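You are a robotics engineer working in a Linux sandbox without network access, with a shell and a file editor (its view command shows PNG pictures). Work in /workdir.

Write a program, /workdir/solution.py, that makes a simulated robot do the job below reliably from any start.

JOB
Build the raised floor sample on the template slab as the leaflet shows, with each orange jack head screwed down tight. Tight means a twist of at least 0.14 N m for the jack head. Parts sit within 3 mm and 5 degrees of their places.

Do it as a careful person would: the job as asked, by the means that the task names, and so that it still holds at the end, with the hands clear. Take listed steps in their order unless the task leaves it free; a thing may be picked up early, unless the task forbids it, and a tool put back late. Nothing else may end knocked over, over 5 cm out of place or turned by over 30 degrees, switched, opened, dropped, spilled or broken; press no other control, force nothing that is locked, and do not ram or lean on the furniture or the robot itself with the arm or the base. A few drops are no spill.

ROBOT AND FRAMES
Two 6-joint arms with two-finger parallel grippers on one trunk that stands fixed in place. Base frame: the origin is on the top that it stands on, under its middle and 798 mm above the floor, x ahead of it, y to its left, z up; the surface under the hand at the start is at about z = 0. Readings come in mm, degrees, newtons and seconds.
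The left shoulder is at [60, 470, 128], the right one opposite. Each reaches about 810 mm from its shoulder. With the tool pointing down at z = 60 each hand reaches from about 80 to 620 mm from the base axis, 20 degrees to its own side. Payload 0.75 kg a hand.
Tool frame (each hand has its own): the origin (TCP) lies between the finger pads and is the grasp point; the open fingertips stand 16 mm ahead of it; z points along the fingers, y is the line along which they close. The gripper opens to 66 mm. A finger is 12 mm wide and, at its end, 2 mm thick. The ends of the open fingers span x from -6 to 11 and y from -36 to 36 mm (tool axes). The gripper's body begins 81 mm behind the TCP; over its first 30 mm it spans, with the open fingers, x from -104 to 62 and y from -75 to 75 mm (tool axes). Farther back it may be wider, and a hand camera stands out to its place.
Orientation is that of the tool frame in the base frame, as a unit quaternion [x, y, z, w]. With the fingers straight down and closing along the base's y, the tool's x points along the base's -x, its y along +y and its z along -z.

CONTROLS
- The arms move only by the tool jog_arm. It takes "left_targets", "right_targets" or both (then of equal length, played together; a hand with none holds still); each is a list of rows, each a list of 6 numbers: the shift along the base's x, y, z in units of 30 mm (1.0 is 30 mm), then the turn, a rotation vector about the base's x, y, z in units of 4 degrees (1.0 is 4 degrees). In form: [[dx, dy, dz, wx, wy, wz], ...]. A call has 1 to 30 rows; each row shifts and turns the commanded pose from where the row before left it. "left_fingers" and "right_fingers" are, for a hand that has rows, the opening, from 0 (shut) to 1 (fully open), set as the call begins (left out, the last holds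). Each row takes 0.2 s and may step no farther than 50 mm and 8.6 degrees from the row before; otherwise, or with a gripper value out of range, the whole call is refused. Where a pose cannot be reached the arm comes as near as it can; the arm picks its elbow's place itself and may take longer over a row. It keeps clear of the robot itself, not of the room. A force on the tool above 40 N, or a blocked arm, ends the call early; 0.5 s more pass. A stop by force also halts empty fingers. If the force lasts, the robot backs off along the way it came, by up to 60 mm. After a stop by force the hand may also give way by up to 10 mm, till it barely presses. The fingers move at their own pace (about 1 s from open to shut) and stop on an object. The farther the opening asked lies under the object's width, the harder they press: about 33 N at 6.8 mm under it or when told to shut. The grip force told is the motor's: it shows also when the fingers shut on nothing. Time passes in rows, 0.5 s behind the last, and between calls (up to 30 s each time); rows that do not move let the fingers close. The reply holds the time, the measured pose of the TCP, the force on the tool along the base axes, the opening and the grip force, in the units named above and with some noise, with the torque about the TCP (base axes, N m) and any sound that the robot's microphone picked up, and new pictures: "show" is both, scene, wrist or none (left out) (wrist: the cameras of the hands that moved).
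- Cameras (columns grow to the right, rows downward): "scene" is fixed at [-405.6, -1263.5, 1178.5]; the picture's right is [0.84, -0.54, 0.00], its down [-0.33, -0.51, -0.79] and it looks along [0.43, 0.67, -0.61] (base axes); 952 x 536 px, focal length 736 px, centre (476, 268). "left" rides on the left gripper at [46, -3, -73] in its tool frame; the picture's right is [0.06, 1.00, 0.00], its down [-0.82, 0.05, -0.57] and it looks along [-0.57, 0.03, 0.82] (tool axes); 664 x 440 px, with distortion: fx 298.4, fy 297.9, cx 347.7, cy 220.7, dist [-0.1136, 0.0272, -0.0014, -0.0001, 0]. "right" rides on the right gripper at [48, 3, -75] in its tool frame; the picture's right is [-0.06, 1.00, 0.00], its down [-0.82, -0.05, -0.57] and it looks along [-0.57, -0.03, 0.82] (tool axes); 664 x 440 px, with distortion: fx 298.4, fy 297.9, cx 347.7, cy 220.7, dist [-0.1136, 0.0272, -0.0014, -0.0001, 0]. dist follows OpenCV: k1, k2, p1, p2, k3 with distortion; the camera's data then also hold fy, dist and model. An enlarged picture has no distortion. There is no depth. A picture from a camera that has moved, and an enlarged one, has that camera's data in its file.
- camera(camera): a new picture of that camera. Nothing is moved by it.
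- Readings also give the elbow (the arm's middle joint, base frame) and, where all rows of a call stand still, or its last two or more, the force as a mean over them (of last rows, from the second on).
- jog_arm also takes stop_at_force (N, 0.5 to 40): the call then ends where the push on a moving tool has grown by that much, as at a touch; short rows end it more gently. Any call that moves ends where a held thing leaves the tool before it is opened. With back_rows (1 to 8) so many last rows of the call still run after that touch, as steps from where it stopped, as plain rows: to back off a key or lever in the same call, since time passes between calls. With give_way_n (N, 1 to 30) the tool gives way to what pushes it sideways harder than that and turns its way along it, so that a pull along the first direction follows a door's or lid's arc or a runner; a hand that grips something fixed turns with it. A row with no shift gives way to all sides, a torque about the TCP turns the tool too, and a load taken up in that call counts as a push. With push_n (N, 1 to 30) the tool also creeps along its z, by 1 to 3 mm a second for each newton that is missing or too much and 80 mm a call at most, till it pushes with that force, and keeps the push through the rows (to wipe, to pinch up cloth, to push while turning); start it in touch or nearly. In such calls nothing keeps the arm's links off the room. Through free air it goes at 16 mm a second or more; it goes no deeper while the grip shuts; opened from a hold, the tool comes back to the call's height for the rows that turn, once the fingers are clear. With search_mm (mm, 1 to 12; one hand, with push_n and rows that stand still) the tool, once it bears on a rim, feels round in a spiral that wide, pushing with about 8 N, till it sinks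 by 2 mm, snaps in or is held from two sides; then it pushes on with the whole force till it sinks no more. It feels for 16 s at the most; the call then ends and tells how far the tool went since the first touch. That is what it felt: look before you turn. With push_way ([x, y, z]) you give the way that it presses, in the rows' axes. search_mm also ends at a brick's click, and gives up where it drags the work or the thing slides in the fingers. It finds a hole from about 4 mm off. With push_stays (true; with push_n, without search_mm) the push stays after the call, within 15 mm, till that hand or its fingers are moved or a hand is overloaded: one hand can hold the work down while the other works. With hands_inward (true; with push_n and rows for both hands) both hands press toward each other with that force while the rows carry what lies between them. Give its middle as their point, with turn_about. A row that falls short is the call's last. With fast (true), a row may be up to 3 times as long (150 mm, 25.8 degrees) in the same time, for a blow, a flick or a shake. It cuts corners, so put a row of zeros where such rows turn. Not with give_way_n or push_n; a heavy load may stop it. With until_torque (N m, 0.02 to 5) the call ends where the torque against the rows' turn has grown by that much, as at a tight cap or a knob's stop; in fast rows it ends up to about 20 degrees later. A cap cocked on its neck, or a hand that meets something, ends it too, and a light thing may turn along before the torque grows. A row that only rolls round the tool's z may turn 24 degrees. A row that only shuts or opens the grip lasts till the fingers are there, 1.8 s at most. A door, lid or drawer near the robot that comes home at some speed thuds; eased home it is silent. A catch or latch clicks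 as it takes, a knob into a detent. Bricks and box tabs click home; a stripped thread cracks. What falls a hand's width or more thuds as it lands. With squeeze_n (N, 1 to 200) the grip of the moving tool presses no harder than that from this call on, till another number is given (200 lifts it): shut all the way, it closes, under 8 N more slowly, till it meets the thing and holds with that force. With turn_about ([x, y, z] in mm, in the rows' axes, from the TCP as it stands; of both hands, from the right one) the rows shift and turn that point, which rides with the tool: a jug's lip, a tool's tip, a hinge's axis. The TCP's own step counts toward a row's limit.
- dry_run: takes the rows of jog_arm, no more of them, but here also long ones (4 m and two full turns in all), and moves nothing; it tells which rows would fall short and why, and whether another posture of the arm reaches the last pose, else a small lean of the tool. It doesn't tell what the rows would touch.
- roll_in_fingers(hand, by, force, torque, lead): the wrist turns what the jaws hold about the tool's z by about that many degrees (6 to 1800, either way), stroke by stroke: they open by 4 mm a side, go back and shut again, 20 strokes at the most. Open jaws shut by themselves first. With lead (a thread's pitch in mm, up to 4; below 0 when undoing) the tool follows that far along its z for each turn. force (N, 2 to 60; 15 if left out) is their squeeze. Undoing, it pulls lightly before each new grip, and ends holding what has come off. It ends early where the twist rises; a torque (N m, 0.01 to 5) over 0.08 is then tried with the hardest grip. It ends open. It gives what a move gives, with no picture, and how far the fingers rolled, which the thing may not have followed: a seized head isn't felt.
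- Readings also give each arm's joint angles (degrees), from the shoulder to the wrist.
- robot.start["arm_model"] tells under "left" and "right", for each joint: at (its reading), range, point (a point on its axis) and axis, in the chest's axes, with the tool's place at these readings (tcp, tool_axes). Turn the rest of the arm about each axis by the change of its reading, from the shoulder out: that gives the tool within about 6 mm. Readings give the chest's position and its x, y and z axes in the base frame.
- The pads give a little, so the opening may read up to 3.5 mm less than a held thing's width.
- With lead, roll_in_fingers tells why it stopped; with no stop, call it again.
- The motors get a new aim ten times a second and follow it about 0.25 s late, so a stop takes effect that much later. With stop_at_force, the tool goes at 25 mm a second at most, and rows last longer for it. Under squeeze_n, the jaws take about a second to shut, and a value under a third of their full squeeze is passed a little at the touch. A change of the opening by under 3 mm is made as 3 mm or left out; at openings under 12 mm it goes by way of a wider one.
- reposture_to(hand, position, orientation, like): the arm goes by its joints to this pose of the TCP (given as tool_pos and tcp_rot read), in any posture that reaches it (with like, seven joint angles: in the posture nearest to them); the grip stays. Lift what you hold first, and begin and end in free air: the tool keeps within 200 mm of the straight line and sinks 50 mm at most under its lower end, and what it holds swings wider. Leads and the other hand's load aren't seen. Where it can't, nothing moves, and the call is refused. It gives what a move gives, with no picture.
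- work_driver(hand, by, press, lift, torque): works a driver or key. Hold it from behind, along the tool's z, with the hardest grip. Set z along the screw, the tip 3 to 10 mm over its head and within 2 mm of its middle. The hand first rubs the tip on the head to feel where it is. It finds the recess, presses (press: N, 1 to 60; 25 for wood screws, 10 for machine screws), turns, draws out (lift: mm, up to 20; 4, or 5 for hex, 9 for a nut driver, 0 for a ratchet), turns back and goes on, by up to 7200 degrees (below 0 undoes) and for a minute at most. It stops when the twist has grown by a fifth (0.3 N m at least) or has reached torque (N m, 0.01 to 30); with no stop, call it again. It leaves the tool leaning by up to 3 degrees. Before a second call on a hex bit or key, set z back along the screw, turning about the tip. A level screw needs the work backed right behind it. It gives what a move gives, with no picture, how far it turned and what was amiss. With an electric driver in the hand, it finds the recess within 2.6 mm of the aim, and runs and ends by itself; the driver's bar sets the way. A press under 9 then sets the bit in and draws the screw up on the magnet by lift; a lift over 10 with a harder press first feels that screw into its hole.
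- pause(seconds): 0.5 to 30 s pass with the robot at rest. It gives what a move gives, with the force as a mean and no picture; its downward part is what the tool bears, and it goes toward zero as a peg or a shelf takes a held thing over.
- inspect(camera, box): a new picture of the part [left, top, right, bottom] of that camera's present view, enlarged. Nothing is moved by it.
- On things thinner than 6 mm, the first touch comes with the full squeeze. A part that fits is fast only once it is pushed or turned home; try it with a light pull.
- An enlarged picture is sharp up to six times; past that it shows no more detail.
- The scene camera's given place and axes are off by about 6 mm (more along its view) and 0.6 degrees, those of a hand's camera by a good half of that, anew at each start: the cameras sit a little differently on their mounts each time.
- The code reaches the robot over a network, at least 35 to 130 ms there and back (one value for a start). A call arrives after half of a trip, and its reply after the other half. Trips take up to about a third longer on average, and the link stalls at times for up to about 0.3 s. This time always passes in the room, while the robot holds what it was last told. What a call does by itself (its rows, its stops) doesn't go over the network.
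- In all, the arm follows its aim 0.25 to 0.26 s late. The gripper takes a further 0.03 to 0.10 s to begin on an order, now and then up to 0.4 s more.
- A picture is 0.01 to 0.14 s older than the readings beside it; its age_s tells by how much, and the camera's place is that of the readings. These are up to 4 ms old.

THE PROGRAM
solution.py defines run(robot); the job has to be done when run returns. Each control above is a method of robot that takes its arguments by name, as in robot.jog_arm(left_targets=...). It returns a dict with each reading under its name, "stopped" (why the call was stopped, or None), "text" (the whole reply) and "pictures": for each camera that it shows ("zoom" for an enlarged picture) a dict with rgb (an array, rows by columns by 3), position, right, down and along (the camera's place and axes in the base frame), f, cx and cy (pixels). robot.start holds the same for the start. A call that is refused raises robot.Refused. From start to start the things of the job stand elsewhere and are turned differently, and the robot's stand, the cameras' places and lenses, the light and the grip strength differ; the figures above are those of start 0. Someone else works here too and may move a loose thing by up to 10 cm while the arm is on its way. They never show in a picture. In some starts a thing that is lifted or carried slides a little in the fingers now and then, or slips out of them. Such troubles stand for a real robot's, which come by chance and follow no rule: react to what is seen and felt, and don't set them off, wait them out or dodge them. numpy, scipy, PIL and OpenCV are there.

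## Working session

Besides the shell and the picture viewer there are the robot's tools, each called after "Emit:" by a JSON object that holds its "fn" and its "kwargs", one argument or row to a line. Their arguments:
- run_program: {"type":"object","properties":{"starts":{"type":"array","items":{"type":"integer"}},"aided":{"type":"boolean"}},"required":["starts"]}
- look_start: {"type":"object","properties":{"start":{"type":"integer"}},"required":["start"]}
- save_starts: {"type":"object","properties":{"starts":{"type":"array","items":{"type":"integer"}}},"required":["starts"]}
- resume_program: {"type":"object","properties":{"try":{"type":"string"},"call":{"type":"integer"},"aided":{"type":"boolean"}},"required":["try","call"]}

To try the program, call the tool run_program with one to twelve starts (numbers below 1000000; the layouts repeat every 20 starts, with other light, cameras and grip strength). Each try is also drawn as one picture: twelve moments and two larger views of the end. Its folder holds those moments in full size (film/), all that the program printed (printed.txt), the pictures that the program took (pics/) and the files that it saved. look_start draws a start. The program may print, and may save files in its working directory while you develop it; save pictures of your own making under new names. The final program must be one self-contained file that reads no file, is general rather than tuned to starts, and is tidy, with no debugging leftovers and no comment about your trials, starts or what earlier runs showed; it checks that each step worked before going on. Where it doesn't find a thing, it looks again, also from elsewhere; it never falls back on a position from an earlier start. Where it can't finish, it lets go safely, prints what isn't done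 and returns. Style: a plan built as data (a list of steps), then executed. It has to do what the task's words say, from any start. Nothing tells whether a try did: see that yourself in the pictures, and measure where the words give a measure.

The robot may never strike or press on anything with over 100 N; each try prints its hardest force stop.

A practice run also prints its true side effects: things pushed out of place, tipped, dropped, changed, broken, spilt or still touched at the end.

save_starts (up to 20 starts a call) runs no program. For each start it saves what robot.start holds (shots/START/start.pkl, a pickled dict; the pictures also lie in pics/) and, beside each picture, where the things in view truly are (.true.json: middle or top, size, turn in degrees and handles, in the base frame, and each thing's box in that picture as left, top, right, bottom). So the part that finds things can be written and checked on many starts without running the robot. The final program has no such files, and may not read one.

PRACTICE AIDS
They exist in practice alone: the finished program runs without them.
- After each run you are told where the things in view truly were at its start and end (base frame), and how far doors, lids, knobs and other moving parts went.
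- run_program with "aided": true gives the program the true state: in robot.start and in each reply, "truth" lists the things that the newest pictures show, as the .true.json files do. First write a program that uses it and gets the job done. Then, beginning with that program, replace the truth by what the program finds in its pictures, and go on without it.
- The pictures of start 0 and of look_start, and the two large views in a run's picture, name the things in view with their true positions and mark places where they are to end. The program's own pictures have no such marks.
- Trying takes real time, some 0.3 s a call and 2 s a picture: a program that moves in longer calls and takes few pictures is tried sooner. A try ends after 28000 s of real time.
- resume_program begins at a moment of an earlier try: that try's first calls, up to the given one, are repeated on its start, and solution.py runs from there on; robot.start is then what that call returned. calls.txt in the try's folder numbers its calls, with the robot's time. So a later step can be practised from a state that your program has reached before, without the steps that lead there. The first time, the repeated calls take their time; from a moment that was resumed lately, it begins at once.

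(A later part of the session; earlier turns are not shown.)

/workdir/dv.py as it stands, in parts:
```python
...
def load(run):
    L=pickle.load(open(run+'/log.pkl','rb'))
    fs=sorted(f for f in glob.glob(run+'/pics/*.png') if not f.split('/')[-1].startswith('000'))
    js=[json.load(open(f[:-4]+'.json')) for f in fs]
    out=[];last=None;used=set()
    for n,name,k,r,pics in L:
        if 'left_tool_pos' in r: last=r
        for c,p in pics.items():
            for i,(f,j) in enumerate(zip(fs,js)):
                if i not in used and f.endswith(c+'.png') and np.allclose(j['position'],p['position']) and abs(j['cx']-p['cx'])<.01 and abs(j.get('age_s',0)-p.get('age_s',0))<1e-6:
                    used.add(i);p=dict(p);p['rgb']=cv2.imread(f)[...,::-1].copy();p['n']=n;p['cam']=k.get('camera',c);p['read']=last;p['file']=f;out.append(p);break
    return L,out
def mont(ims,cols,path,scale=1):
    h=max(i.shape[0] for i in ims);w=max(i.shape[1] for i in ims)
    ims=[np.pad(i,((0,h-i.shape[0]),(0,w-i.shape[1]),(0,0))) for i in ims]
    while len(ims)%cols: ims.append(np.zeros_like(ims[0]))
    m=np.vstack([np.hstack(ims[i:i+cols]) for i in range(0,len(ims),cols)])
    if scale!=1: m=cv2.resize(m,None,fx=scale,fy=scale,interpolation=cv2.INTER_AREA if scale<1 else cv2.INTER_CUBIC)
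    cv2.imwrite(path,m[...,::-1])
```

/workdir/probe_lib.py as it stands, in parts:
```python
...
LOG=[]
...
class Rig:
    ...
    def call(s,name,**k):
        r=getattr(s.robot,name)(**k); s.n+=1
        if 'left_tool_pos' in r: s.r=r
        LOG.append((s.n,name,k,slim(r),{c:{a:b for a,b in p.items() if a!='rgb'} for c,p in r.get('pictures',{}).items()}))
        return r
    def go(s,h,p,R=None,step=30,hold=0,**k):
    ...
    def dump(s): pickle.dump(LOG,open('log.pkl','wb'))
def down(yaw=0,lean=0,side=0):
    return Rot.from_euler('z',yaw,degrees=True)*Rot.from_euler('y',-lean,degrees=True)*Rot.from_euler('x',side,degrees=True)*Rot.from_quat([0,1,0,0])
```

```bash
cd /workdir
cat probe_lib.py > solution.py; cat >> solution.py <<'E'
def run(robot):
    g=Rig(robot); t0=time.time()
    g.go('left',[250,420,280],down())
    def shots(h,boxes):
        for b in boxes: g.call('inspect',camera=h,box=b)
    h='right'
    g.go(h,[285,-125,110],down(30),hold=2)
    shots(h,[[0,0,664,440],[166,0,498,220],[180,110,346,220],[370,110,536,220]])
    g.go(h,[285,-125,110],down(30),hold=6,right_fingers=0.5)
    shots(h,[[0,0,664,440],[220,90,470,256]])
    g.go(h,[285,-125,110],down(30),hold=6,right_fingers=0.0)
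    shots(h,[[0,0,664,440],[220,90,470,256]])
    g.go(h,[285,-125,140],down(30),hold=3,right_fingers=1.0)
    g.go(h,[330,-300,150],down(-30,20),hold=2)
    shots(h,[[0,0,664,440]])
    g.go(h,[400,-420,110],down(-90,0),hold=2)
    shots(h,[[0,0,664,440],[166,60,498,280]])
    g.go(h,[460,-380,90],down(-90,10),hold=2)
    shots(h,[[0,0,664,440],[220,130,470,296]])
    g.go(h,[400,-314,110],down(0,10),hold=2)
    shots(h,[[0,0,664,440],[220,130,470,296]])
    g.go(h,[309,-379,100],down(12,0),hold=2)
    shots(h,[[0,0,664,440],[166,0,498,220]])
    g.go(h,[350,-225,110],down(90,0),hold=2)
    shots(h,[[0,0,664,440]])
    g.go(h,[470,-160,110],down(0,15),hold=2)
    shots(h,[[0,0,664,440]])
    g.go(h,[250,-330,300],down())
    g.dump()
E
```

```text
(no output)
```

Emit:
{"fn": "run_program", "kwargs": {
  "starts": [0]
}}

```text
start 0: the program ran to its end; ended at 34 s after 32 calls; force stops 0; side effects: none; picture: runs/004_start0/film.png
truly, at the start (base frame, mm): jack foot middle [501.0, 271.0, 29.0], turned -16.0 degrees; jack foot middle [371.0, -293.0, 29.0], turned 107.0 degrees; jack foot middle [328.0, 334.0, 29.0], turned 144.0 degrees; jack foot middle [309.0, -379.0, 29.0], turned 102.0 degrees; pine batten middle [350.0, -225.0, 31.0], turned 0.0 degrees; drilled floorboard middle [530.0, -140.0, 17.0], turned 0.0 degrees; pine batten middle [306.0, 175.0, 31.0], turned 168.0 degrees; drilled floorboard middle [530.0, 80.0, 17.0], turned 0.0 degrees; jack head middle [425.0, 424.0, 26.0], turned 64.0 degrees; jack head middle [459.0, -486.0, 25.0], turned 178.0 degrees; jack head middle [310.0, 476.0, 26.0], turned 69.0 degrees; jack head middle [493.0, -314.0, 35.0], turned 106.0 degrees; template slab middle [345.0, -30.0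, 22.0], turned -90.0 degrees; teal work board middle [495.0, -30.0, 5.0], turned -90.0 degrees; leaflet middle [684.0, -30.0, 142.0], turned -90.0 degrees
truly, at the end (base frame, mm): jack foot middle [501.0, 271.0, 29.0], turned -16.0 degrees; jack foot middle [371.0, -293.0, 29.0], turned 107.0 degrees; jack foot middle [328.0, 334.0, 29.0], turned 144.0 degrees; jack foot middle [309.0, -379.0, 29.0], turned 102.0 degrees; pine batten middle [350.0, -225.0, 31.0], turned 0.0 degrees; drilled floorboard middle [530.0, -140.0, 17.0], turned 0.0 degrees; pine batten middle [306.0, 175.0, 31.0], turned 168.0 degrees; drilled floorboard middle [530.0, 80.0, 17.0], turned 0.0 degrees; jack head middle [425.0, 424.0, 26.0], turned 64.0 degrees; jack head middle [459.0, -486.0, 25.0], turned 178.0 degrees; jack head middle [310.0, 476.0, 26.0], turned 69.0 degrees; jack head middle [493.0, -314.0, 35.0], turned 106.0 degrees; template slab middle [345.0, -30.0, 22.0], turned -90.0 degrees
1 left cmd [250. 420. 280.] err [ 2.8 -0.2  7.1] [-0.8 -0.5  0.1] F [2.1, -0.8, 1.0] w 66.0 None
2 right cmd [ 285. -125.  110.] err [-0.7 -2.5  3.6] [ 0.4  0.1 -0.3] F [0.1, -1.5, 1.2] w 66.0 None
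7 right cmd [ 285. -125.  110.] err [-0.9 -2.6  2.6] [ 0.4  0.2 -0.3] F [-0.5, -0.9, 0.0] w 33.0 None
10 right cmd [ 285. -125.  110.] err [-1.1 -2.7  2.3] [ 0.3  0.3 -0.3] F [-1.2, -1.6, 0.7] w 0.0 None
13 right cmd [ 285. -125.  140.] err [-2.2 -4.  -9.3] [-1.1  1.3 -0.2] F [0.1, 1.1, -2.2] w 66.0 None
14 right cmd [ 330. -300.  150.] err [-1.8  1.6 -1.6] [-0.5  0.1  0.5] F [1.8, 2.4, 0.0] w 66.0 None
16 right cmd [ 400. -420.  110.] err [-3.7 -1.8  0.8] [-1.1  0.1  0.3] F [-3.3, 0.0, -1.6] w 66.0 None
19 right cmd [ 460. -380.   90.] err [-4.  -1.8 -0.4] [-0.6  0.1  0.2] F [-3.6, -0.5, -0.4] w 66.0 None
22 right cmd [ 400. -314.  110.] err [-0.2 -2.7 -3.1] [-0.3  1.1 -0.4] F [4.1, 1.5, -0.6] w 66.0 None
25 right cmd [ 309. -379.  100.] err [-1.1 -0.5  1.3] [0.2 0.3 0.2] F [2.8, 2.2, -1.2] w 66.0 None
28 right cmd [ 350. -225.  110.] err [-2.8 -3.9  1.2] [ 0.   1.5 -0.3] F [-2.5, -1.6, 0.0] w 66.0 None
30 right cmd [ 470. -160.  110.] err [-2.9 -4.2 -1.7] [0.3 0.3 0.3] F [-3.7, -3.2, -0.7] w 66.0 None
32 right cmd [ 250. -330.  300.] err [ 0.7  0.  -2.2] [-0.3  0.2  0. ] F [-0.5, -0.5, -3.0] w 66.0 None
```

```bash
cd /workdir; python3 -c "
from dv import *
L,P=load('runs/004_start0');print(len(P))
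mont([P[i]['rgb'] for i in (1,2,3,4,6,7,12,14,16)],3,'v/m1.png')
"
```

```text
19
```

View /workdir/v/m1.png

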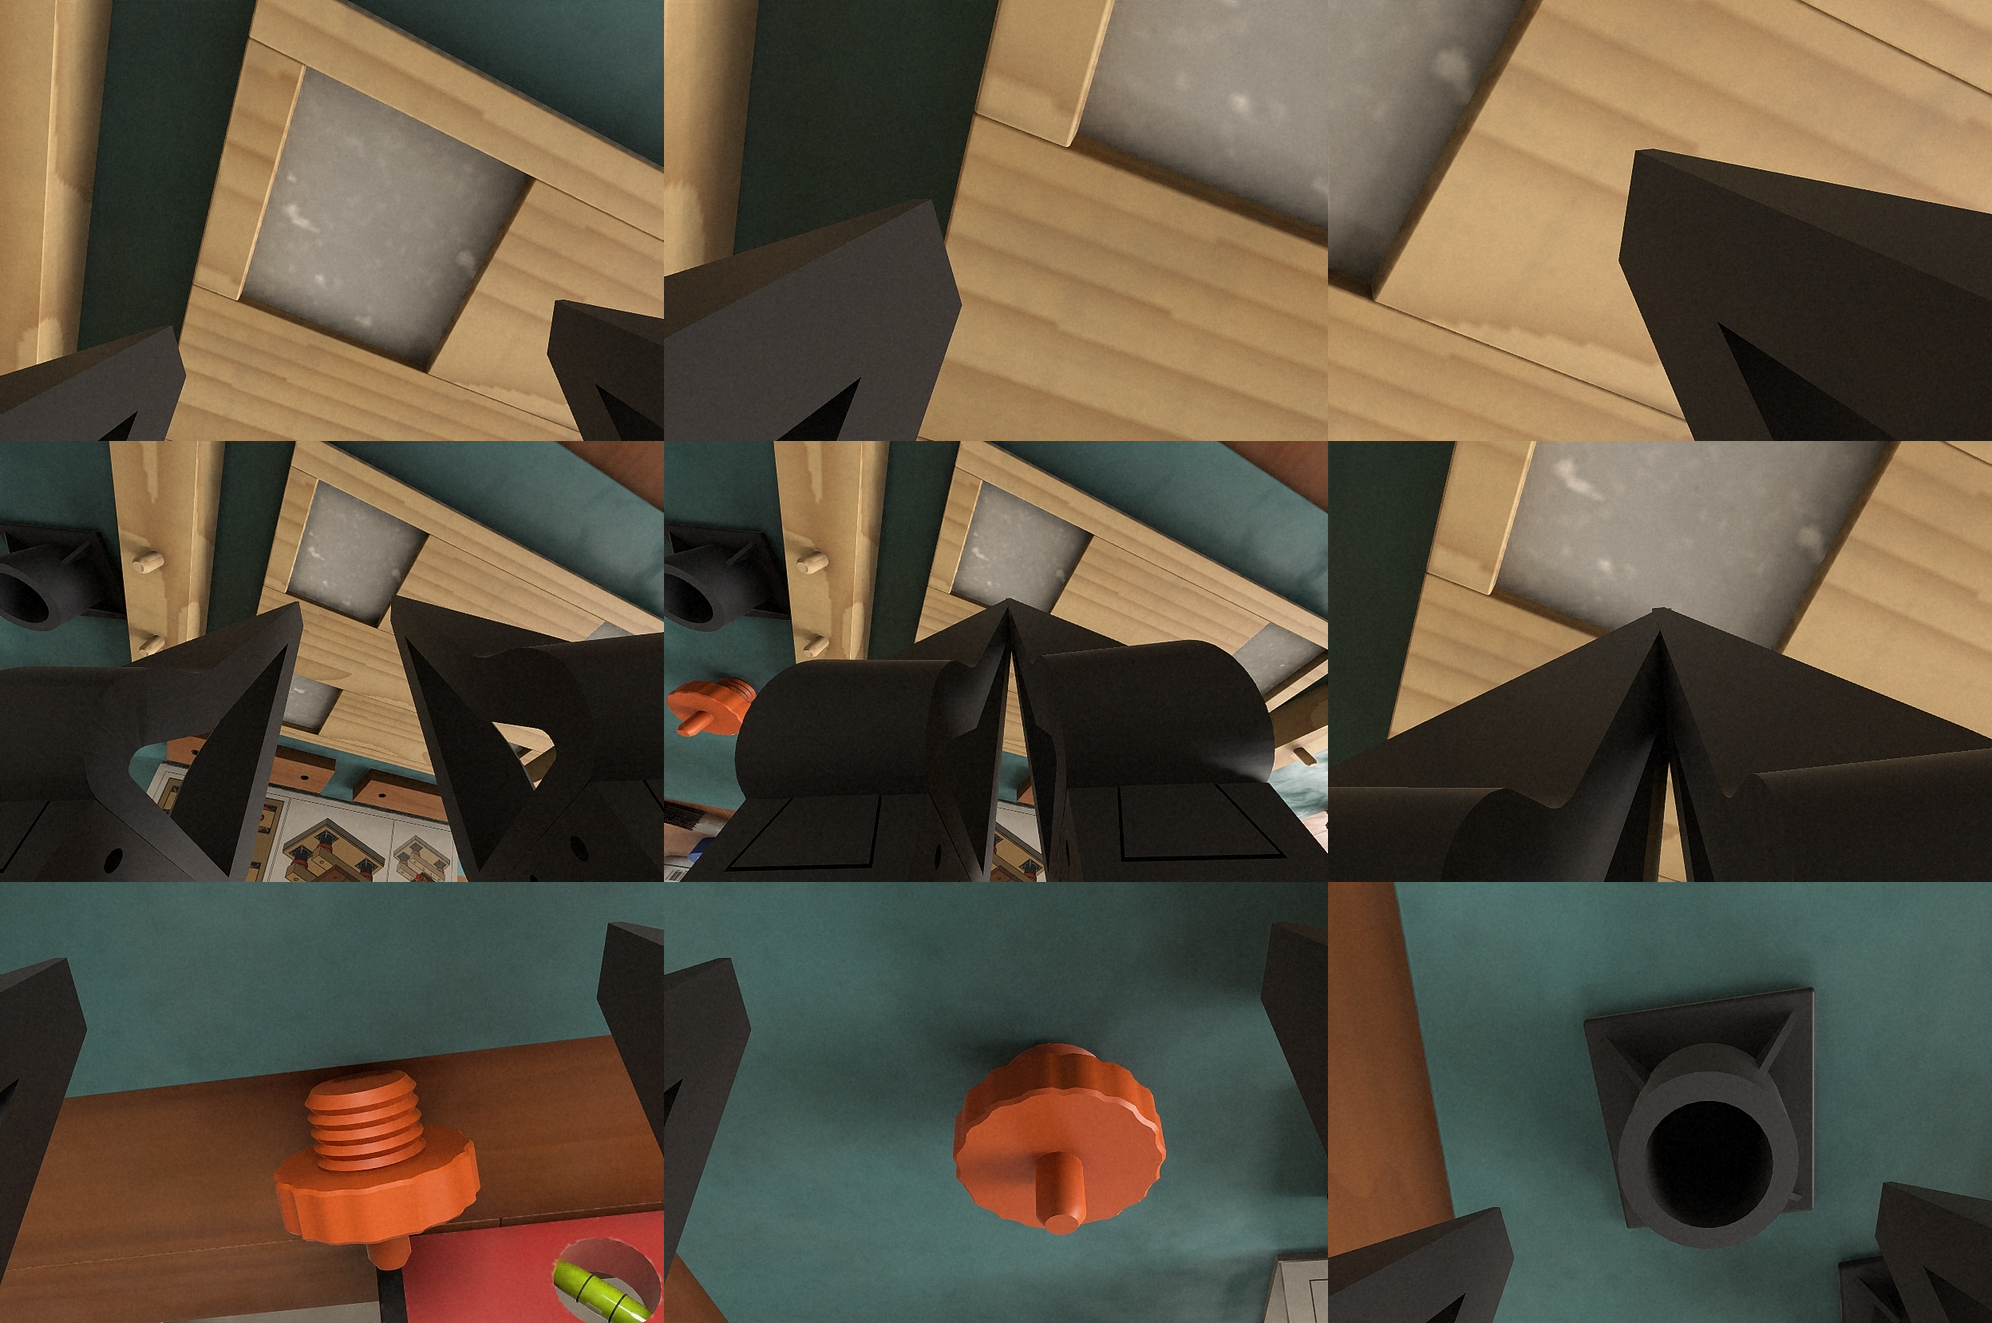

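```bash
cd /workdir; python3 -c "
from dv import *
ims=[cv2.imread(f'shots/{s}/pics/000_{c}.png')[...,::-1] for s in range(1,19) for c in ('right','left')]
mont(ims,6,'v/m1.png',0.42)
"
```

```text
(no output)
```

View /workdir/v/m1.png

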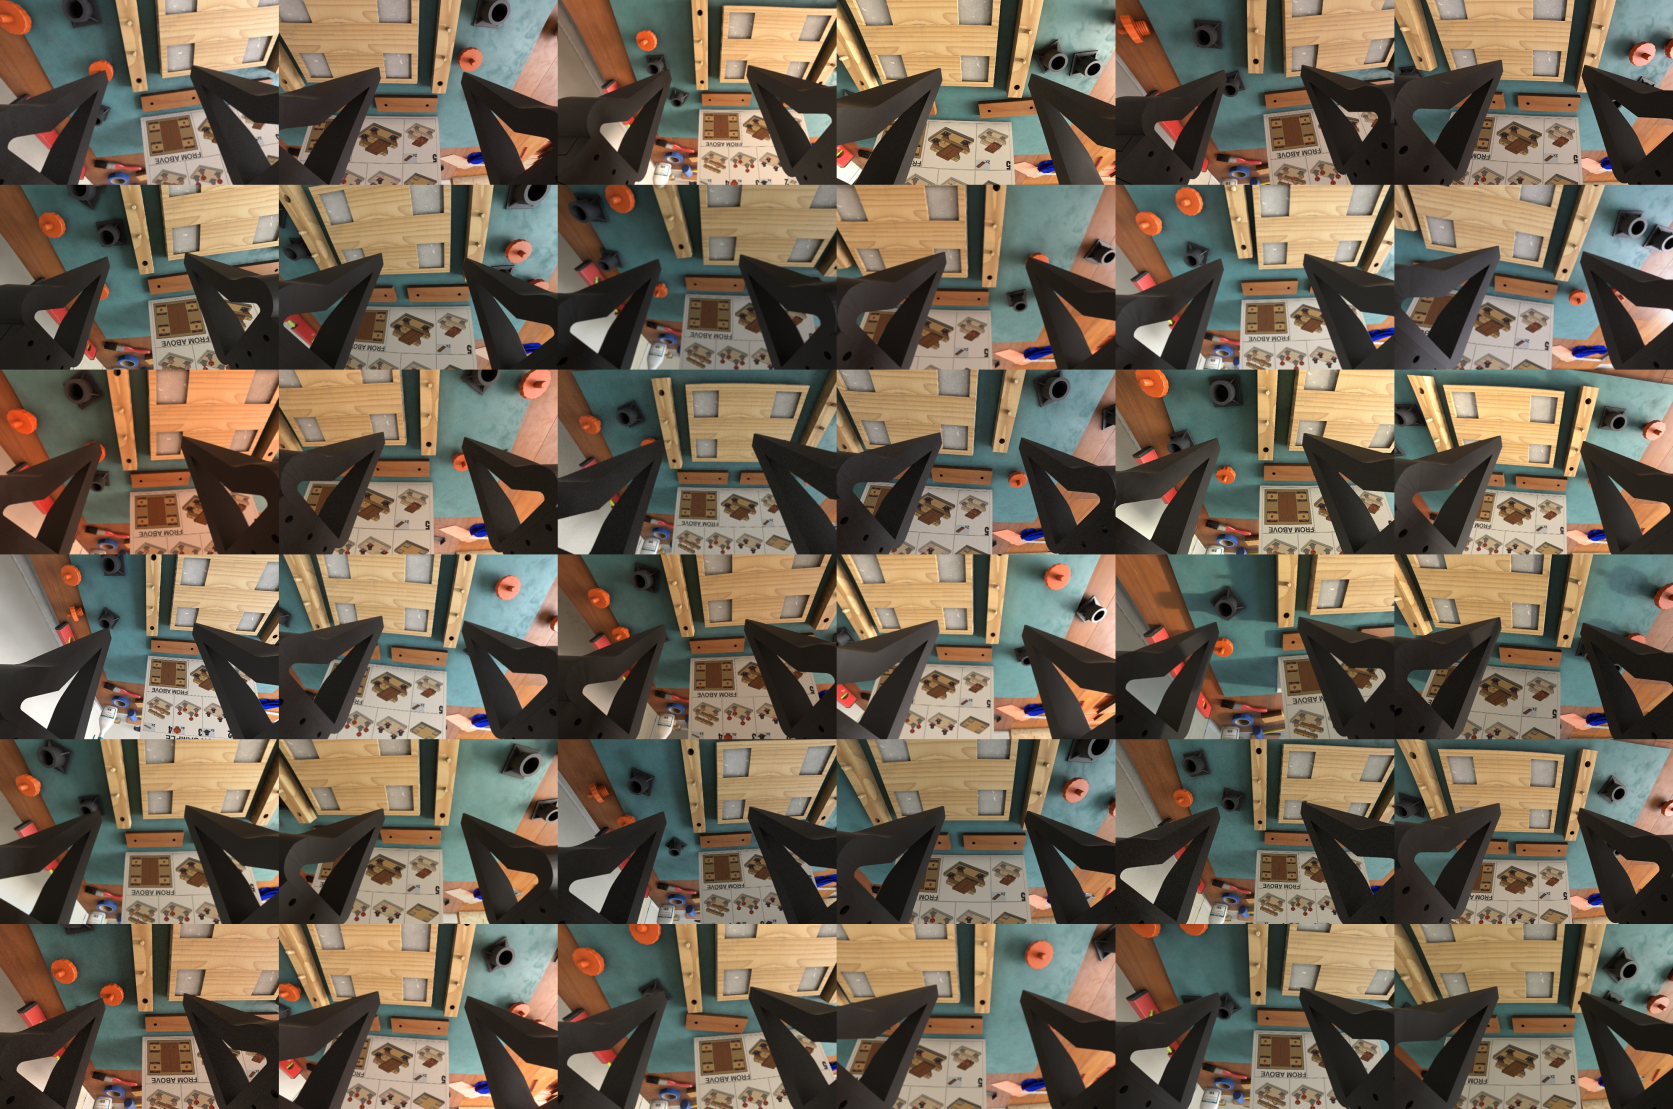

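```bash
mkdir -p /workdir/src; cd /workdir; cat > src/a_geom.py <<'E'
"""Builds the raised floor sample: feet into the slab, heads into the feet, battens, floorboards.

The hand cameras do the measuring. Solid models of the parts are fitted to the edges in their
pictures; the slab serves as the gauge against which each arm's readings are corrected.
Lengths are in mm, angles in degrees, poses are 4 x 4 matrices in the base frame.
"""
import itertools
from dataclasses import dataclass, field

import cv2
import numpy as np
from scipy import ndimage
from scipy.optimize import least_squares
from scipy.spatial import ConvexHull
from scipy.spatial.transform import Rotation

# ---------------------------------------------------------------- poses

UP = np.array([0.0, 0.0, 1.0])


def rot(vector):
    """Rotation matrix of a rotation vector in degrees."""
    return cv2.Rodrigues(np.radians(np.array(vector, float)))[0]


def rotvec(matrix):
    return np.degrees(Rotation.from_matrix(matrix[:3, :3]).as_rotvec())


def pose(position=(0, 0, 0), rotation=np.eye(3)):
    result = np.eye(4)
    result[:3, :3], result[:3, 3] = rotation, position
    return result


def flat(x, y, z, yaw=0.0):
    return pose((x, y, z), rot((0, 0, yaw)))


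def inv(T):
    return pose(-T[:3, :3].T @ T[:3, 3], T[:3, :3].T)


def apply(T, points):
    return np.asarray(points, float) @ T[:3, :3].T + T[:3, 3]


def shifted(T, offset):
    return pose(T[:3, 3] + offset, T[:3, :3])


def raised(T, height):
    return shifted(T, UP * height)


def motion(step, pivot):
    """The shift step[:3] together with the turn step[3:] about the pivot."""
    R = rot(step[3:])
    return pose(pivot + step[:3] - R @ pivot, R)


def difference(A, B):
    """The shift and the turn that lead from pose B to pose A."""
    return np.r_[A[:3, 3] - B[:3, 3], rotvec(A[:3, :3] @ B[:3, :3].T)]


def norm(vector):
    return float(np.linalg.norm(vector))


def unit(vectors):
    return vectors / np.maximum(np.linalg.norm(vectors, axis=-1, keepdims=True), 1e-9)


def yaw_of(T):
    return float(np.degrees(np.arctan2(T[1, 0], T[0, 0])))


def tilt_of(T):
    return float(np.degrees(np.arccos(np.clip(T[2, 2], -1, 1))))


def wrap(angle, period=360.0):
    return (angle + period / 2) % period - period / 2

E
cat > src/b_solid.py <<'E'

# ---------------------------------------------------------------- solid models

PINE, CONCRETE, TEAL, BENCH, ORANGE, WALNUT, BLACK, HOLE, FINGER, UNKNOWN = range(10)
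COLOURS = np.array([(205, 168, 112), (150, 142, 135), (75, 115, 110), (140, 80, 45), (215, 85, 40),
                    (145, 88, 52), (42, 41, 43), (28, 20, 12), (36, 33, 32), (100, 100, 100)], float)


class Block:
    """A convex solid, given by its corners."""

    def __init__(self, corners, material, edges=True):
        corners = np.asarray(corners, float)
        hull = ConvexHull(corners)
        planes = np.unique(hull.equations.round(5) + 0.0, axis=0)
        self.normals, self.offsets, self.material = planes[:, :3], planes[:, 3], material
        self.centre = (corners.min(0) + corners.max(0)) / 2
        self.radius = np.linalg.norm(corners - self.centre, axis=1).max()
        on = np.abs(corners @ self.normals.T + self.offsets) < 0.01
        self.lines = [(corners[i], corners[j]) for i, j in itertools.combinations(hull.vertices, 2)
                      if edges and (on[i] & on[j]).sum() >= 2]

    def hit(self, eye, rays):
        """Distance along each ray to the surface (inf for a miss), and the normal there."""
        slope = rays @ self.normals.T
        t = -(self.normals @ eye + self.offsets) / np.where(np.abs(slope) < 1e-9, 1e-9, slope)
        enter = np.where(slope <= -1e-9, t, -np.inf)
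        near, far = enter.max(1), np.where(slope > -1e-9, t, np.inf).min(1)
        return np.where((near < far) & (near > 0), near, np.inf), self.normals[enter.argmax(1)]

    def outline(self, eye, pitch):
        return [line_samples(a, b, eye, pitch) for a, b in self.lines]


class Round:
    """An upright cylinder."""

    def __init__(self, x, y, r, z0, z1, material, edges=True):
        self.axis, self.r, self.z, self.material, self.edges = np.array([x, y], float), r, (z0, z1), material, edges
        self.centre, self.radius = np.array([x, y, (z0 + z1) / 2]), np.hypot(r, (z1 - z0) / 2)

    def hit(self, eye, rays):
        o, d = eye[:2] - self.axis, rays[:, :2]
        a, b = np.maximum((d * d).sum(1), 1e-12), d @ o
        square = b * b - a * (o @ o - self.r ** 2)
        root = np.sqrt(np.maximum(square, 0))
        ends = (np.array(self.z) - eye[2]) / np.where(np.abs(rays[:, 2:]) < 1e-9, 1e-9, rays[:, 2:])
        side, cap = (-b - root) / a, ends.min(1)
        near, far = np.maximum(side, cap), np.minimum((-b + root) / a, ends.max(1))
        radial = np.c_[(o + side[:, None] * d) / self.r, np.zeros(len(d))]
        normal = np.where((side > cap)[:, None], radial, -np.sign(rays[:, 2:]) * UP)
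        return np.where((square > 0) & (near < far) & (near > 0), near, np.inf), normal

    def outline(self, eye, pitch):
        if not self.edges:
            return []
        count = int(np.clip(2 * np.pi * self.r / (pitch * norm(eye - self.centre)), 16, 160))
        angle = np.arange(count) * 2 * np.pi / count
        ring, along = np.c_[np.cos(angle), np.sin(angle)], np.c_[-np.sin(angle), np.cos(angle), np.zeros(count)]
        tall = self.z[1] - self.z[0] > 1
        curves = [(np.c_[self.axis + self.r * ring, np.full(count, z)], along) for z in self.z[0 if tall else 1:]]
        o = eye[:2] - self.axis
        if tall and norm(o) > self.r:
            for side in (-1, 1):
                a = np.arctan2(o[1], o[0]) + side * np.arccos(self.r / norm(o))
                foot = self.axis + self.r * np.array([np.cos(a), np.sin(a)])
                curves.append(line_samples(np.r_[foot, self.z[0]], np.r_[foot, self.z[1]], eye, pitch))
        return curves


def box(x, y, z, material, edges=True):
    return Block(list(itertools.product(x, y, z)), material, edges)


def line_samples(a, b, eye, pitch):
    """Points on a line, evenly spread as seen from the eye, and its direction at each."""
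    da, db = norm(a - eye), norm(b - eye)
    count = int(np.clip(norm((a - eye) / da - (b - eye) / db) / pitch + 0.5, 0, 300))
    s = (np.arange(count) + 0.5) / max(count, 1)
    s = s * da / (s * da + (1 - s) * db)
    return a + s[:, None] * (b - a), np.tile(unit(b - a), (count, 1))


def cast(scene, eye, rays):
    """What each unit ray meets first in a list of (solids, pose): distance, material, normal, list index."""
    depth, material = np.full(len(rays), np.inf), np.full(len(rays), UNKNOWN)
    normal, owner = np.zeros((len(rays), 3)), np.full(len(rays), -1)
    for index, (solids, T) in enumerate(scene):
        local_eye, local_rays = apply(inv(T), eye), rays @ T[:3, :3]
        for solid in solids:
            to = solid.centre - local_eye
            clear = to @ to - solid.radius ** 2
            some = np.flatnonzero(local_rays @ to > np.sqrt(clear)) if clear > 0 else np.arange(len(rays))
            if len(some):
                t, n = solid.hit(local_eye, local_rays[some])
                nearer = t < depth[some]
                some = some[nearer]
                depth[some], material[some], owner[some] = t[nearer], solid.material, index
                normal[some] = n[nearer] @ T[:3, :3].T
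    return depth, material, normal, owner

E
cat > src/d_fit.py <<'E'

# ---------------------------------------------------------------- fitting models to pictures


def tone(rgb):
    """Colour as two log ratios, which shade hardly changes, and a lightly weighted log brightness."""
    logs = np.log(rgb + 14.0)
    return np.stack([logs[..., 0] - logs[..., 1], logs[..., 2] - logs[..., 1], 0.25 * logs.mean(-1)], -1)


TONES = tone(COLOURS)


class View:
    """A picture without distortion, and the pose T of its camera."""

    def __init__(self, picture):
        self.f, self.centre = picture["f"], np.array([picture["cx"], picture["cy"]]) - 0.5
        axes = np.c_[picture["right"], picture["down"], picture["along"]]
        self.T = pose(picture["position"], Rotation.from_matrix(axes).as_matrix())
        self.image = cv2.GaussianBlur(picture["rgb"].astype(np.float32), (0, 0), 1.0)
        self.size = np.array(self.image.shape[1::-1])
        self.blind = []

    @property
    def eye(self):
        return self.T[:3, 3]

    def project(self, points):
        local = apply(inv(self.T), points)
        return self.centre + self.f * local[..., :2] / np.maximum(local[..., 2:], 1e-3)

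    def rays(self, pixels):
        xy = (np.asarray(pixels, float) - self.centre) / self.f
        return unit(np.concatenate([xy, np.ones_like(xy[..., :1])], -1)) @ self.T[:3, :3].T

    def on_level(self, pixels, z):
        rays = self.rays(pixels)
        return self.eye + rays * (z - self.eye[2]) / np.minimum(rays[..., 2:], -1e-3)

    def inside(self, pixels, margin=4):
        return ((pixels > margin) & (pixels < self.size - 1 - margin)).all(-1)

    def sample(self, pixels):
        grid = pixels.astype(np.float32)
        return cv2.remap(self.image, grid[..., 0], grid[..., 1], cv2.INTER_CUBIC, borderMode=cv2.BORDER_REPLICATE)

    def hidden(self, pixels):
        """Which pixels the hand covers; its solids are kept in the camera's frame."""
        return cast([(solids, self.T @ T) for solids, T in self.blind], self.eye, self.rays(pixels))[3] >= 0


@dataclass
class Edges:
    """Points where a model should show an edge in a view, and the edges found across each of them."""
    view: View
    points: np.ndarray
    across: np.ndarray
    start: np.ndarray
    crease: np.ndarray
    offsets: np.ndarray
    merits: np.ndarray


def find_edges(view, bodies, others, reach, spacing):
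    """Look up to reach pixels to either side of every visible edge of the bodies."""
    points, along = [np.zeros((0, 3))], [np.zeros((0, 3))]
    for solids, T in bodies:
        eye = apply(inv(T), view.eye)
        for solid in solids:
            for p, d in solid.outline(eye, spacing / view.f):
                points.append(apply(T, p))
                along.append(d @ T[:3, :3].T)
    points, along = np.vstack(points), np.vstack(along)
    pixels = view.project(points)
    keep = view.inside(pixels) & ((points - view.eye) @ view.T[:3, 2] > 20)
    points, along, pixels = points[keep], along[keep], pixels[keep]
    along = unit(view.project(points + 0.1 * along) - pixels)
    across = np.c_[-along[:, 1], along[:, 0]]
    distance = np.linalg.norm(points - view.eye, axis=1)
    (d0, m0, n0, _), (d1, m1, n1, _) = (cast(bodies + others, view.eye, view.rays(pixels + s * across))
                                        for s in (-0.2, 0.2))
    near = 0.3 + 3 * distance / view.f
    keep = (np.abs(np.minimum(d0, d1) - distance) < near) & ~view.hidden(pixels)
    with np.errstate(invalid="ignore"):
        keep &= (m0 != m1) | ((n0 * n1).sum(1) < 0.7) | (np.abs(d0 - d1) > 4 * near)
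    if not keep.any():
        return None
    points, pixels, along, across, m0, m1 = (a[keep] for a in (points, pixels, along, across, m0, m1))
    span = np.arange(-int(reach) - 4, int(reach) + 5)
    line = pixels[:, None] + span[:, None] * across[:, None]
    profile = np.maximum(sum(view.sample(line + s * along[:, None]) for s in (-2.0, 0.0, 2.0)) / 3, 0)
    slope = np.linalg.norm(profile[:, 2:] - profile[:, :-2], axis=2)
    before, here, after = slope[:, 1:-3], slope[:, 2:-2], slope[:, 3:-1]
    peak = (here >= before) & (here > after) & view.inside(line[:, 3:-3], 2)
    offsets = span[3:-3] + 0.5 * (before - after) / np.minimum(before - 2 * here + after, -1e-6) * peak
    tones = tone(profile)
    change = tones[:, 6:] - tones[:, :-6]
    wanted = TONES[m1] - TONES[m0]
    contrast = np.linalg.norm(wanted, axis=1)
    agreement = np.maximum((change * unit(wanted)[:, None]).sum(2), 0)
    coloured = (np.minimum(agreement / np.minimum(0.5 * contrast + 1e-6, 0.25)[:, None], 1)
                * agreement / (np.linalg.norm(change, axis=2) + 1e-6))
    crease = (contrast < 0.13) | (m0 == UNKNOWN) | (m1 == UNKNOWN)
    strength = here / (here + 0.04 * profile[:, 3:-3].mean(2) + 3)
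    merits = peak * strength ** 2 * np.where(crease[:, None], 0.4, coloured)
    best = np.argsort(-merits, axis=1)[:, :5]
    return Edges(view, points, across, pixels, crease,
                 np.take_along_axis(offsets, best, 1), np.take_along_axis(merits, best, 1))


def edge_terms(edges, M, pivot, width):
    """For the model moved by M: each point's way to its edge, the trust in it and its derivative."""
    view, points = edges.view, apply(M, edges.points)
    pixels = view.project(points)
    ways = edges.offsets - ((pixels - edges.start) * edges.across).sum(1)[:, None]
    weights = edges.merits * np.exp(-0.5 * (ways / width) ** 2)
    total = weights.sum(1)
    way = (weights * ways).sum(1) / (total + 1e-12)
    gradient = np.c_[view.f * edges.across, -((pixels - view.centre) * edges.across).sum(1)] @ view.T[:3, :3].T
    gradient /= ((points - view.eye) @ view.T[:3, 2])[:, None]
    return way, total / (total + 0.12), np.c_[gradient, np.radians(np.cross(points - pivot, gradient))]


@dataclass
class Fit:
    """The motion that lays a model on the pictures, and how well they bear it out."""
    M: np.ndarray
    support: float
    count: float
    information: np.ndarray


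def fit(views, bodies, others, spread, pivot, reach, spacing=6.0):
    """Move the bodies as one, within the given spread (shifts, then turns about the pivot), onto their edges.

    reach is how far from its place in the pictures the model may start, in mm at the bodies.
    """
    prior = np.diag(1.0 / np.square(spread))
    M, found, information = np.eye(4), [], np.zeros((6, 6))
    scales = [view.f / norm(view.eye - bodies[0][1][:3, 3]) for view in views]
    widest = max(reach * max(scales), 4.0)
    stages = max(2, int(np.ceil(np.log(widest / 1.5) / np.log(3))))
    ladder = np.geomspace(widest, 1.5, stages + 1)
    for wide, narrow in zip(ladder, ladder[1:]):
        moved = [(solids, M @ T) for solids, T in bodies]
        found = [(find_edges(view, moved, others, max(1.3 * wide * scale / max(scales), 4), spacing), scale)
                 for view, scale in zip(views, scales)]
        found = [(edges, scale / max(scales)) for edges, scale in found if edges]
        if not found:
            return Fit(M, 0.0, 0.0, information)
        further = np.eye(4)
        for width in np.geomspace(0.7 * wide, 0.6 * narrow, 7):
            centre = apply(further @ M, pivot)
            information, pull = np.zeros((6, 6)), np.zeros(6)
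            for edges, share in found:
                own = max(width * share, 0.9)
                way, trust, J = edge_terms(edges, further, centre, own)
                weighted = J.T * trust / (1.5 * own) ** 2
                information, pull = information + weighted @ J, pull + weighted @ way
            so_far = np.r_[centre - pivot, rotvec(further @ M)]
            further = motion(np.linalg.solve(information + prior, pull - prior @ so_far), centre) @ further
        M = further @ M
    trust = np.concatenate([edge_terms(edges, further, pivot, 1.3)[1] for edges, _ in found])
    weight = np.concatenate([np.where(edges.crease, 0.3, 1.0) for edges, _ in found])
    return Fit(M, float(trust @ weight / weight.sum()), float(trust @ weight), information)

E
cat > src/c_parts.py <<'E'

MAT_TOP = 9.0
POCKETS = [(x, y) for x in (-60.0, 60.0) for y in (-95.0, 95.0)]
def make_slab(hx=104.,hy=139.,h=30.5,floor=-6.,px=60.,py=95.):
    s=[box((-105, 105), (-140, 140), (-26, floor), CONCRETE)]
    for x in ((-hx,-px-h),(-px+h,px-h),(px+h,hx)): s.append(box(x,(-hy,hy),(floor,0),PINE))
    for x in ((-px-h,-px+h),(px-h,px+h)):
        for y in ((-hy,-py-h),(-py+h,py-h),(py+h,hy)): s.append(box(x,y,(floor,0),PINE))
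    return s
SLAB=make_slab()
GROUND=[box((-150,450),(-430,430),(-35,-26),TEAL),box((-400,900),(-700,900),(-60,-35),BENCH,False)]
def make_batten(w=18.,l=125.,h=30.,hr=6.75,hx=95.,dx=28.5,dr=4.,dh=15.):
    return [box((-l,l),(-w,w),(0,h),PINE)]+[Round(s*hx,0,hr,h-.05,h+.02,HOLE) for s in(-1,1)]+[Round(s*dx,0,dr,h,h+dh-2,PINE,False) for s in(-1,1)]
def make_board(w=27.5,l=88.,h=15.,hr=5.,hx=60.):
    return [box((-l,l),(-w,w),(0,h),WALNUT)]+[Round(s*hx,0,hr,h-.05,h+.02,HOLE) for s in(-1,1)]
def make_foot(w=30.,h=4.,r=19.,top=40.,br=13.5):
    return [box((-w,w),(-w,w),(0,h),BLACK),Round(0,0,r,h,top,BLACK),Round(0,0,br,top-.05,top+.02,HOLE)]
def make_head(sr=13.5,z0=22.,z1=34.,r=26.,pr=6.,top=52.):
    return [Round(0,0,sr,1,z0,ORANGE),Round(0,0,r,z0,z1,ORANGE),Round(0,0,pr,z1,top-3,ORANGE)]
BATTEN,BOARD,FOOT,HEAD=make_batten(),make_board(),make_foot(),make_head()
E
cat > build.sh <<'E'
#!/bin/bash
cd /workdir; cat src/*.py > lib.py
E
chmod +x build.sh; ./build.sh
cat >> dv.py <<'E'
def draw(view,bodies,others,spacing=5,scale=1):
    import lib
    im=np.clip(view.image,0,255).astype(np.uint8).copy()
    if scale!=1: im=cv2.resize(im,None,fx=scale,fy=scale,interpolation=cv2.INTER_CUBIC)
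    e=lib.find_edges(view,bodies,others,4,spacing)
    if e is None: return im
    way,trust,_=lib.edge_terms(e,np.eye(4),np.zeros(3),1.3)
    for p,t,c in zip(e.start,trust,e.crease):
        q=((p+.5)*scale-.5)*16
        cv2.circle(im,(int(q[0]),int(q[1])),20,((0,255,255) if c else (0,255,0)) if t>.4 else ((255,0,255) if c else (255,0,0)),-1,cv2.LINE_AA,4)
    return im
def tool(r,h):
    import lib
    return lib.pose(r[h+'_tool_pos'],lib.Rotation.from_quat(r[h+'_tcp_rot']).as_matrix())
E
cat > t2.py <<'E'
from dv import *; from lib import *
L,P=load('runs/004_start0')
def onplane(p,uv,y):
    v=View(p); T=inv(tool(p['read'],'right'))@v.T; v.T=T
    r=v.rays(uv); return (v.eye+r*(y-v.eye[1])/r[1]).round(1)
print('tips',onplane(P[2],(267,199),-33),onplane(P[2],(297,303),-33),onplane(P[2],(252,440),-33),onplane(P[3],(308,150),33),onplane(P[3],(291,261),33),onplane(P[3],(366,440),33))
def tri(obs):
    A=[];b=[]
    for p,uv,sh in obs:
        v=View(p); v.T=inv(tool(p['read'],'right'))@v.T
        r=v.rays(uv); M=np.eye(3)-np.outer(r,r); A.append(M); b.append(M@(v.eye-np.array([0,sh,0])))
    A=np.vstack(A);b=np.concatenate(b);x=np.linalg.lstsq(A,b,rcond=None)[0];return x.round(1),np.abs(A@x-b).max().round(2)
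print(tri([(P[2],(267,199),-33),(P[4],(298,601-441),-16.5),(P[6],(1006-664,599-441),0)]))
print(tri([(P[3],(308,150),33),(P[4],(395,595-441),16.5),(P[6],(1011-664,598-441),0)]))
print(tri([(P[2],(297,303),-33),(P[4],(302,627-441),-16.5)]))
print(tri([(P[3],(291,261),33),(P[4],(391,622-441),16.5)]))
v=View(P[0]);print((inv(tool(P[0]['read'],'right'))@v.T).round(3))
for i in range(8):print(P[i]['f'],P[i]['cx'],P[i]['cy'],P[i]['rgb'].shape)
ims=[]
for i in (0,4,6):
    im=(255*(P[i]['rgb']/255.)**.6).astype(np.uint8).copy()
    for x in range(0,664,50): cv2.line(im,(x,0),(x,440),(0,255,0),1); cv2.putText(im,str(x),(x,12),0,.4,(255,0,0))
    for y in range(0,440,50): cv2.line(im,(0,y),(664,y),(0,255,0),1); cv2.putText(im,str(y),(0,y),0,.4,(255,0,0))
    ims.append(im)
mont(ims,3,'v/m1.png')
E
python3 t2.py
```

```text
tips [ 11.5 -33.   15.4] [  1.5 -33.   15.6] [ -1.9 -33.   -0.9] [13.2 33.  13. ] [ 3.2 33.  13.1] [-0.6 33.  -8.4]
(array([10.8, -0.3, 16.5]), np.float64(0.26))
(array([11.2,  1.7, 16.6]), np.float64(0.62))
(array([ 1.1, -0. , 15.4]), np.float64(0.41))
(array([ 1. ,  1.2, 16.2]), np.float64(0.5))
[[-5.8000e-02 -8.1700e-01 -5.7300e-01  4.7679e+01]
 [ 9.9800e-01 -4.8000e-02 -3.3000e-02  3.0710e+00]
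 [-1.0000e-03 -5.7400e-01  8.1900e-01 -7.4776e+01]
 [ 0.0000e+00  0.0000e+00  0.0000e+00  1.0000e+00]]
262.8 346.8 219.4 (441, 664, 3)
543.4 364.7 441.5 (441, 664, 3)
1134.8 670.4 442.5 (441, 664, 3)
1115.9 -83.4 440.8 (441, 664, 3)
262.8 346.8 219.4 (441, 664, 3)
761.0 339.3 347.7 (441, 664, 3)
262.8 346.8 219.4 (441, 664, 3)
761.0 339.3 347.7 (441, 664, 3)
```

View /workdir/v/m1.png

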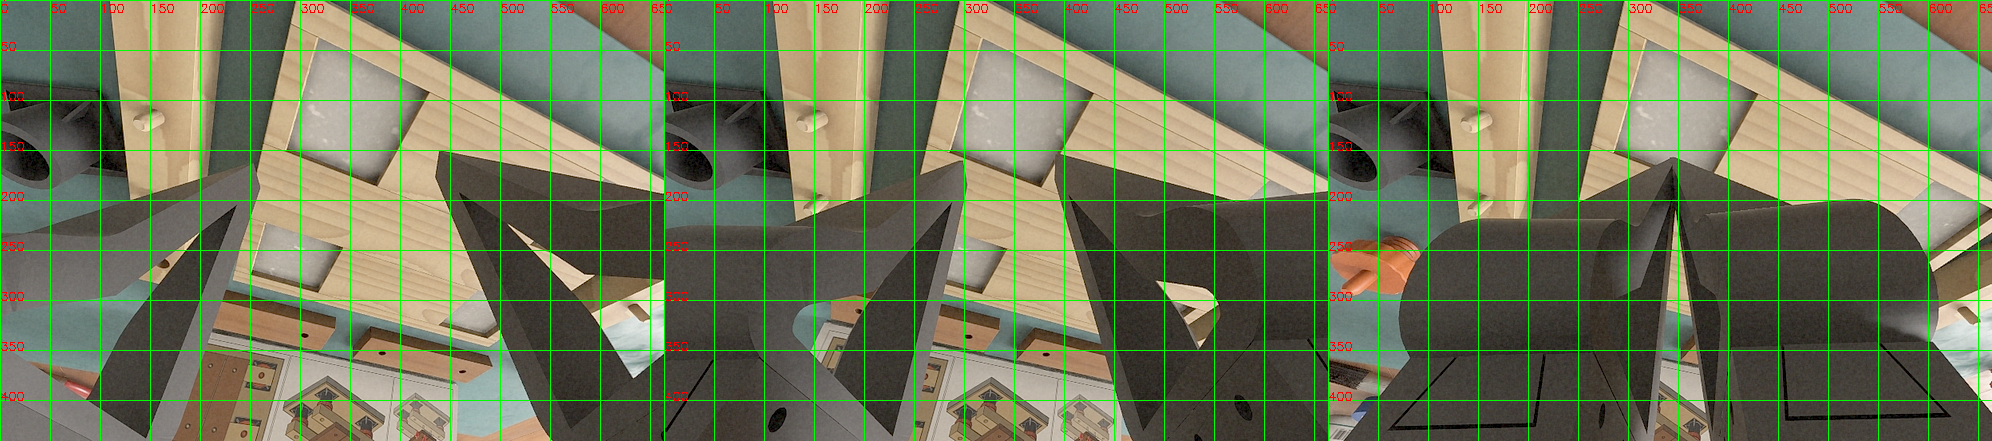

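```bash
cd /workdir; cat > t2.py <<'E'
from dv import *; from lib import *
L,P=load('runs/004_start0')
def onplane(p,uv,y):
    v=View(p); T=inv(tool(p['read'],'right'))@v.T; v.T=T
    r=v.rays(uv); return (v.eye+r*(y-v.eye[1])/r[1]).round(1).tolist()
print('near edge',[onplane(P[2],u,-33) for u in[(267,199),(0,340)]],[onplane(P[0],u,-33) for u in[(125,232),(60,236),(0,238)]])
print('far edge',[onplane(P[0],u,-33) for u in[(259,187),(211,326),(173,440)]])
print('near edge R',[onplane(P[3],u,34.5) for u in[(308,150),(664,305)]],[onplane(P[0],u,34.5) for u in[(590,210),(664,200)]])
print('far edge R',[onplane(P[0],u,34.5) for u in[(435,177),(500,328),(550,440)]])
def tri(obs):
    A=[];b=[]
    for p,uv,sh in obs:
        v=View(p); v.T=inv(tool(p['read'],'right'))@v.T
        r=v.rays(uv); M=np.eye(3)-np.outer(r,r); A.append(M); b.append(M@(v.eye-np.array([0,sh,0])))
    A=np.vstack(A);b=np.concatenate(b);x=np.linalg.lstsq(A,b,rcond=None)[0];return x.round(1),np.abs(A@x-b).max().round(2)
print('outer junction L',tri([(P[0],(20,233),-33),(P[4],(127,226),-16.5),(P[6],(200,219),0)]))
print('outer junction R',tri([(P[4],(556,203),16.5),(P[6],(463,205),0)]))
for uv in [(150,219),(110,235),(72,310),(82,358),(0,440)]: print(uv,[onplane(P[6],uv,y) for y in(-20,-25,-30)])
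E
python3 t2.py
```

```text
near edge [[11.5, -33.0, 15.4], [20.5, -33.0, -23.9]] [[24.4, -33.0, -42.2], [29.6, -33.0, -49.6], [32.8, -33.0, -54.0]]
far edge [[1.9, -33.0, 14.7], [-8.1, -33.0, -37.5], [-12.6, -33.0, -58.2]]
near edge R [[11.4, 34.5, 17.4], [22.6, 34.5, -31.2]] [[26.6, 34.5, -45.4], [32.1, 34.5, -51.9]]
far edge R [[1.1, 34.5, 16.9], [-8.3, 34.5, -40.5], [-10.9, 34.5, -59.8]]
outer junction L (array([ 22. , -23. , -37.3]), np.float64(1.25))
outer junction R (array([ 20.7,  22.9, -34.5]), np.float64(0.19))
(150, 219) [[31.6, -20.0, -50.5], [28.2, -25.0, -45.2], [24.8, -30.0, -40.0]]
(110, 235) [[33.2, -20.0, -55.4], [30.1, -25.0, -51.2], [27.1, -30.0, -47.0]]
(72, 310) [[30.5, -20.0, -61.7], [26.8, -25.0, -58.9], [23.2, -30.0, -56.0]]
(82, 358) [[26.7, -20.0, -63.6], [22.2, -25.0, -61.2], [17.8, -30.0, -58.8]]
(0, 440) [[27.6, -20.0, -69.3], [23.3, -25.0, -68.1], [19.1, -30.0, -66.9]]
```

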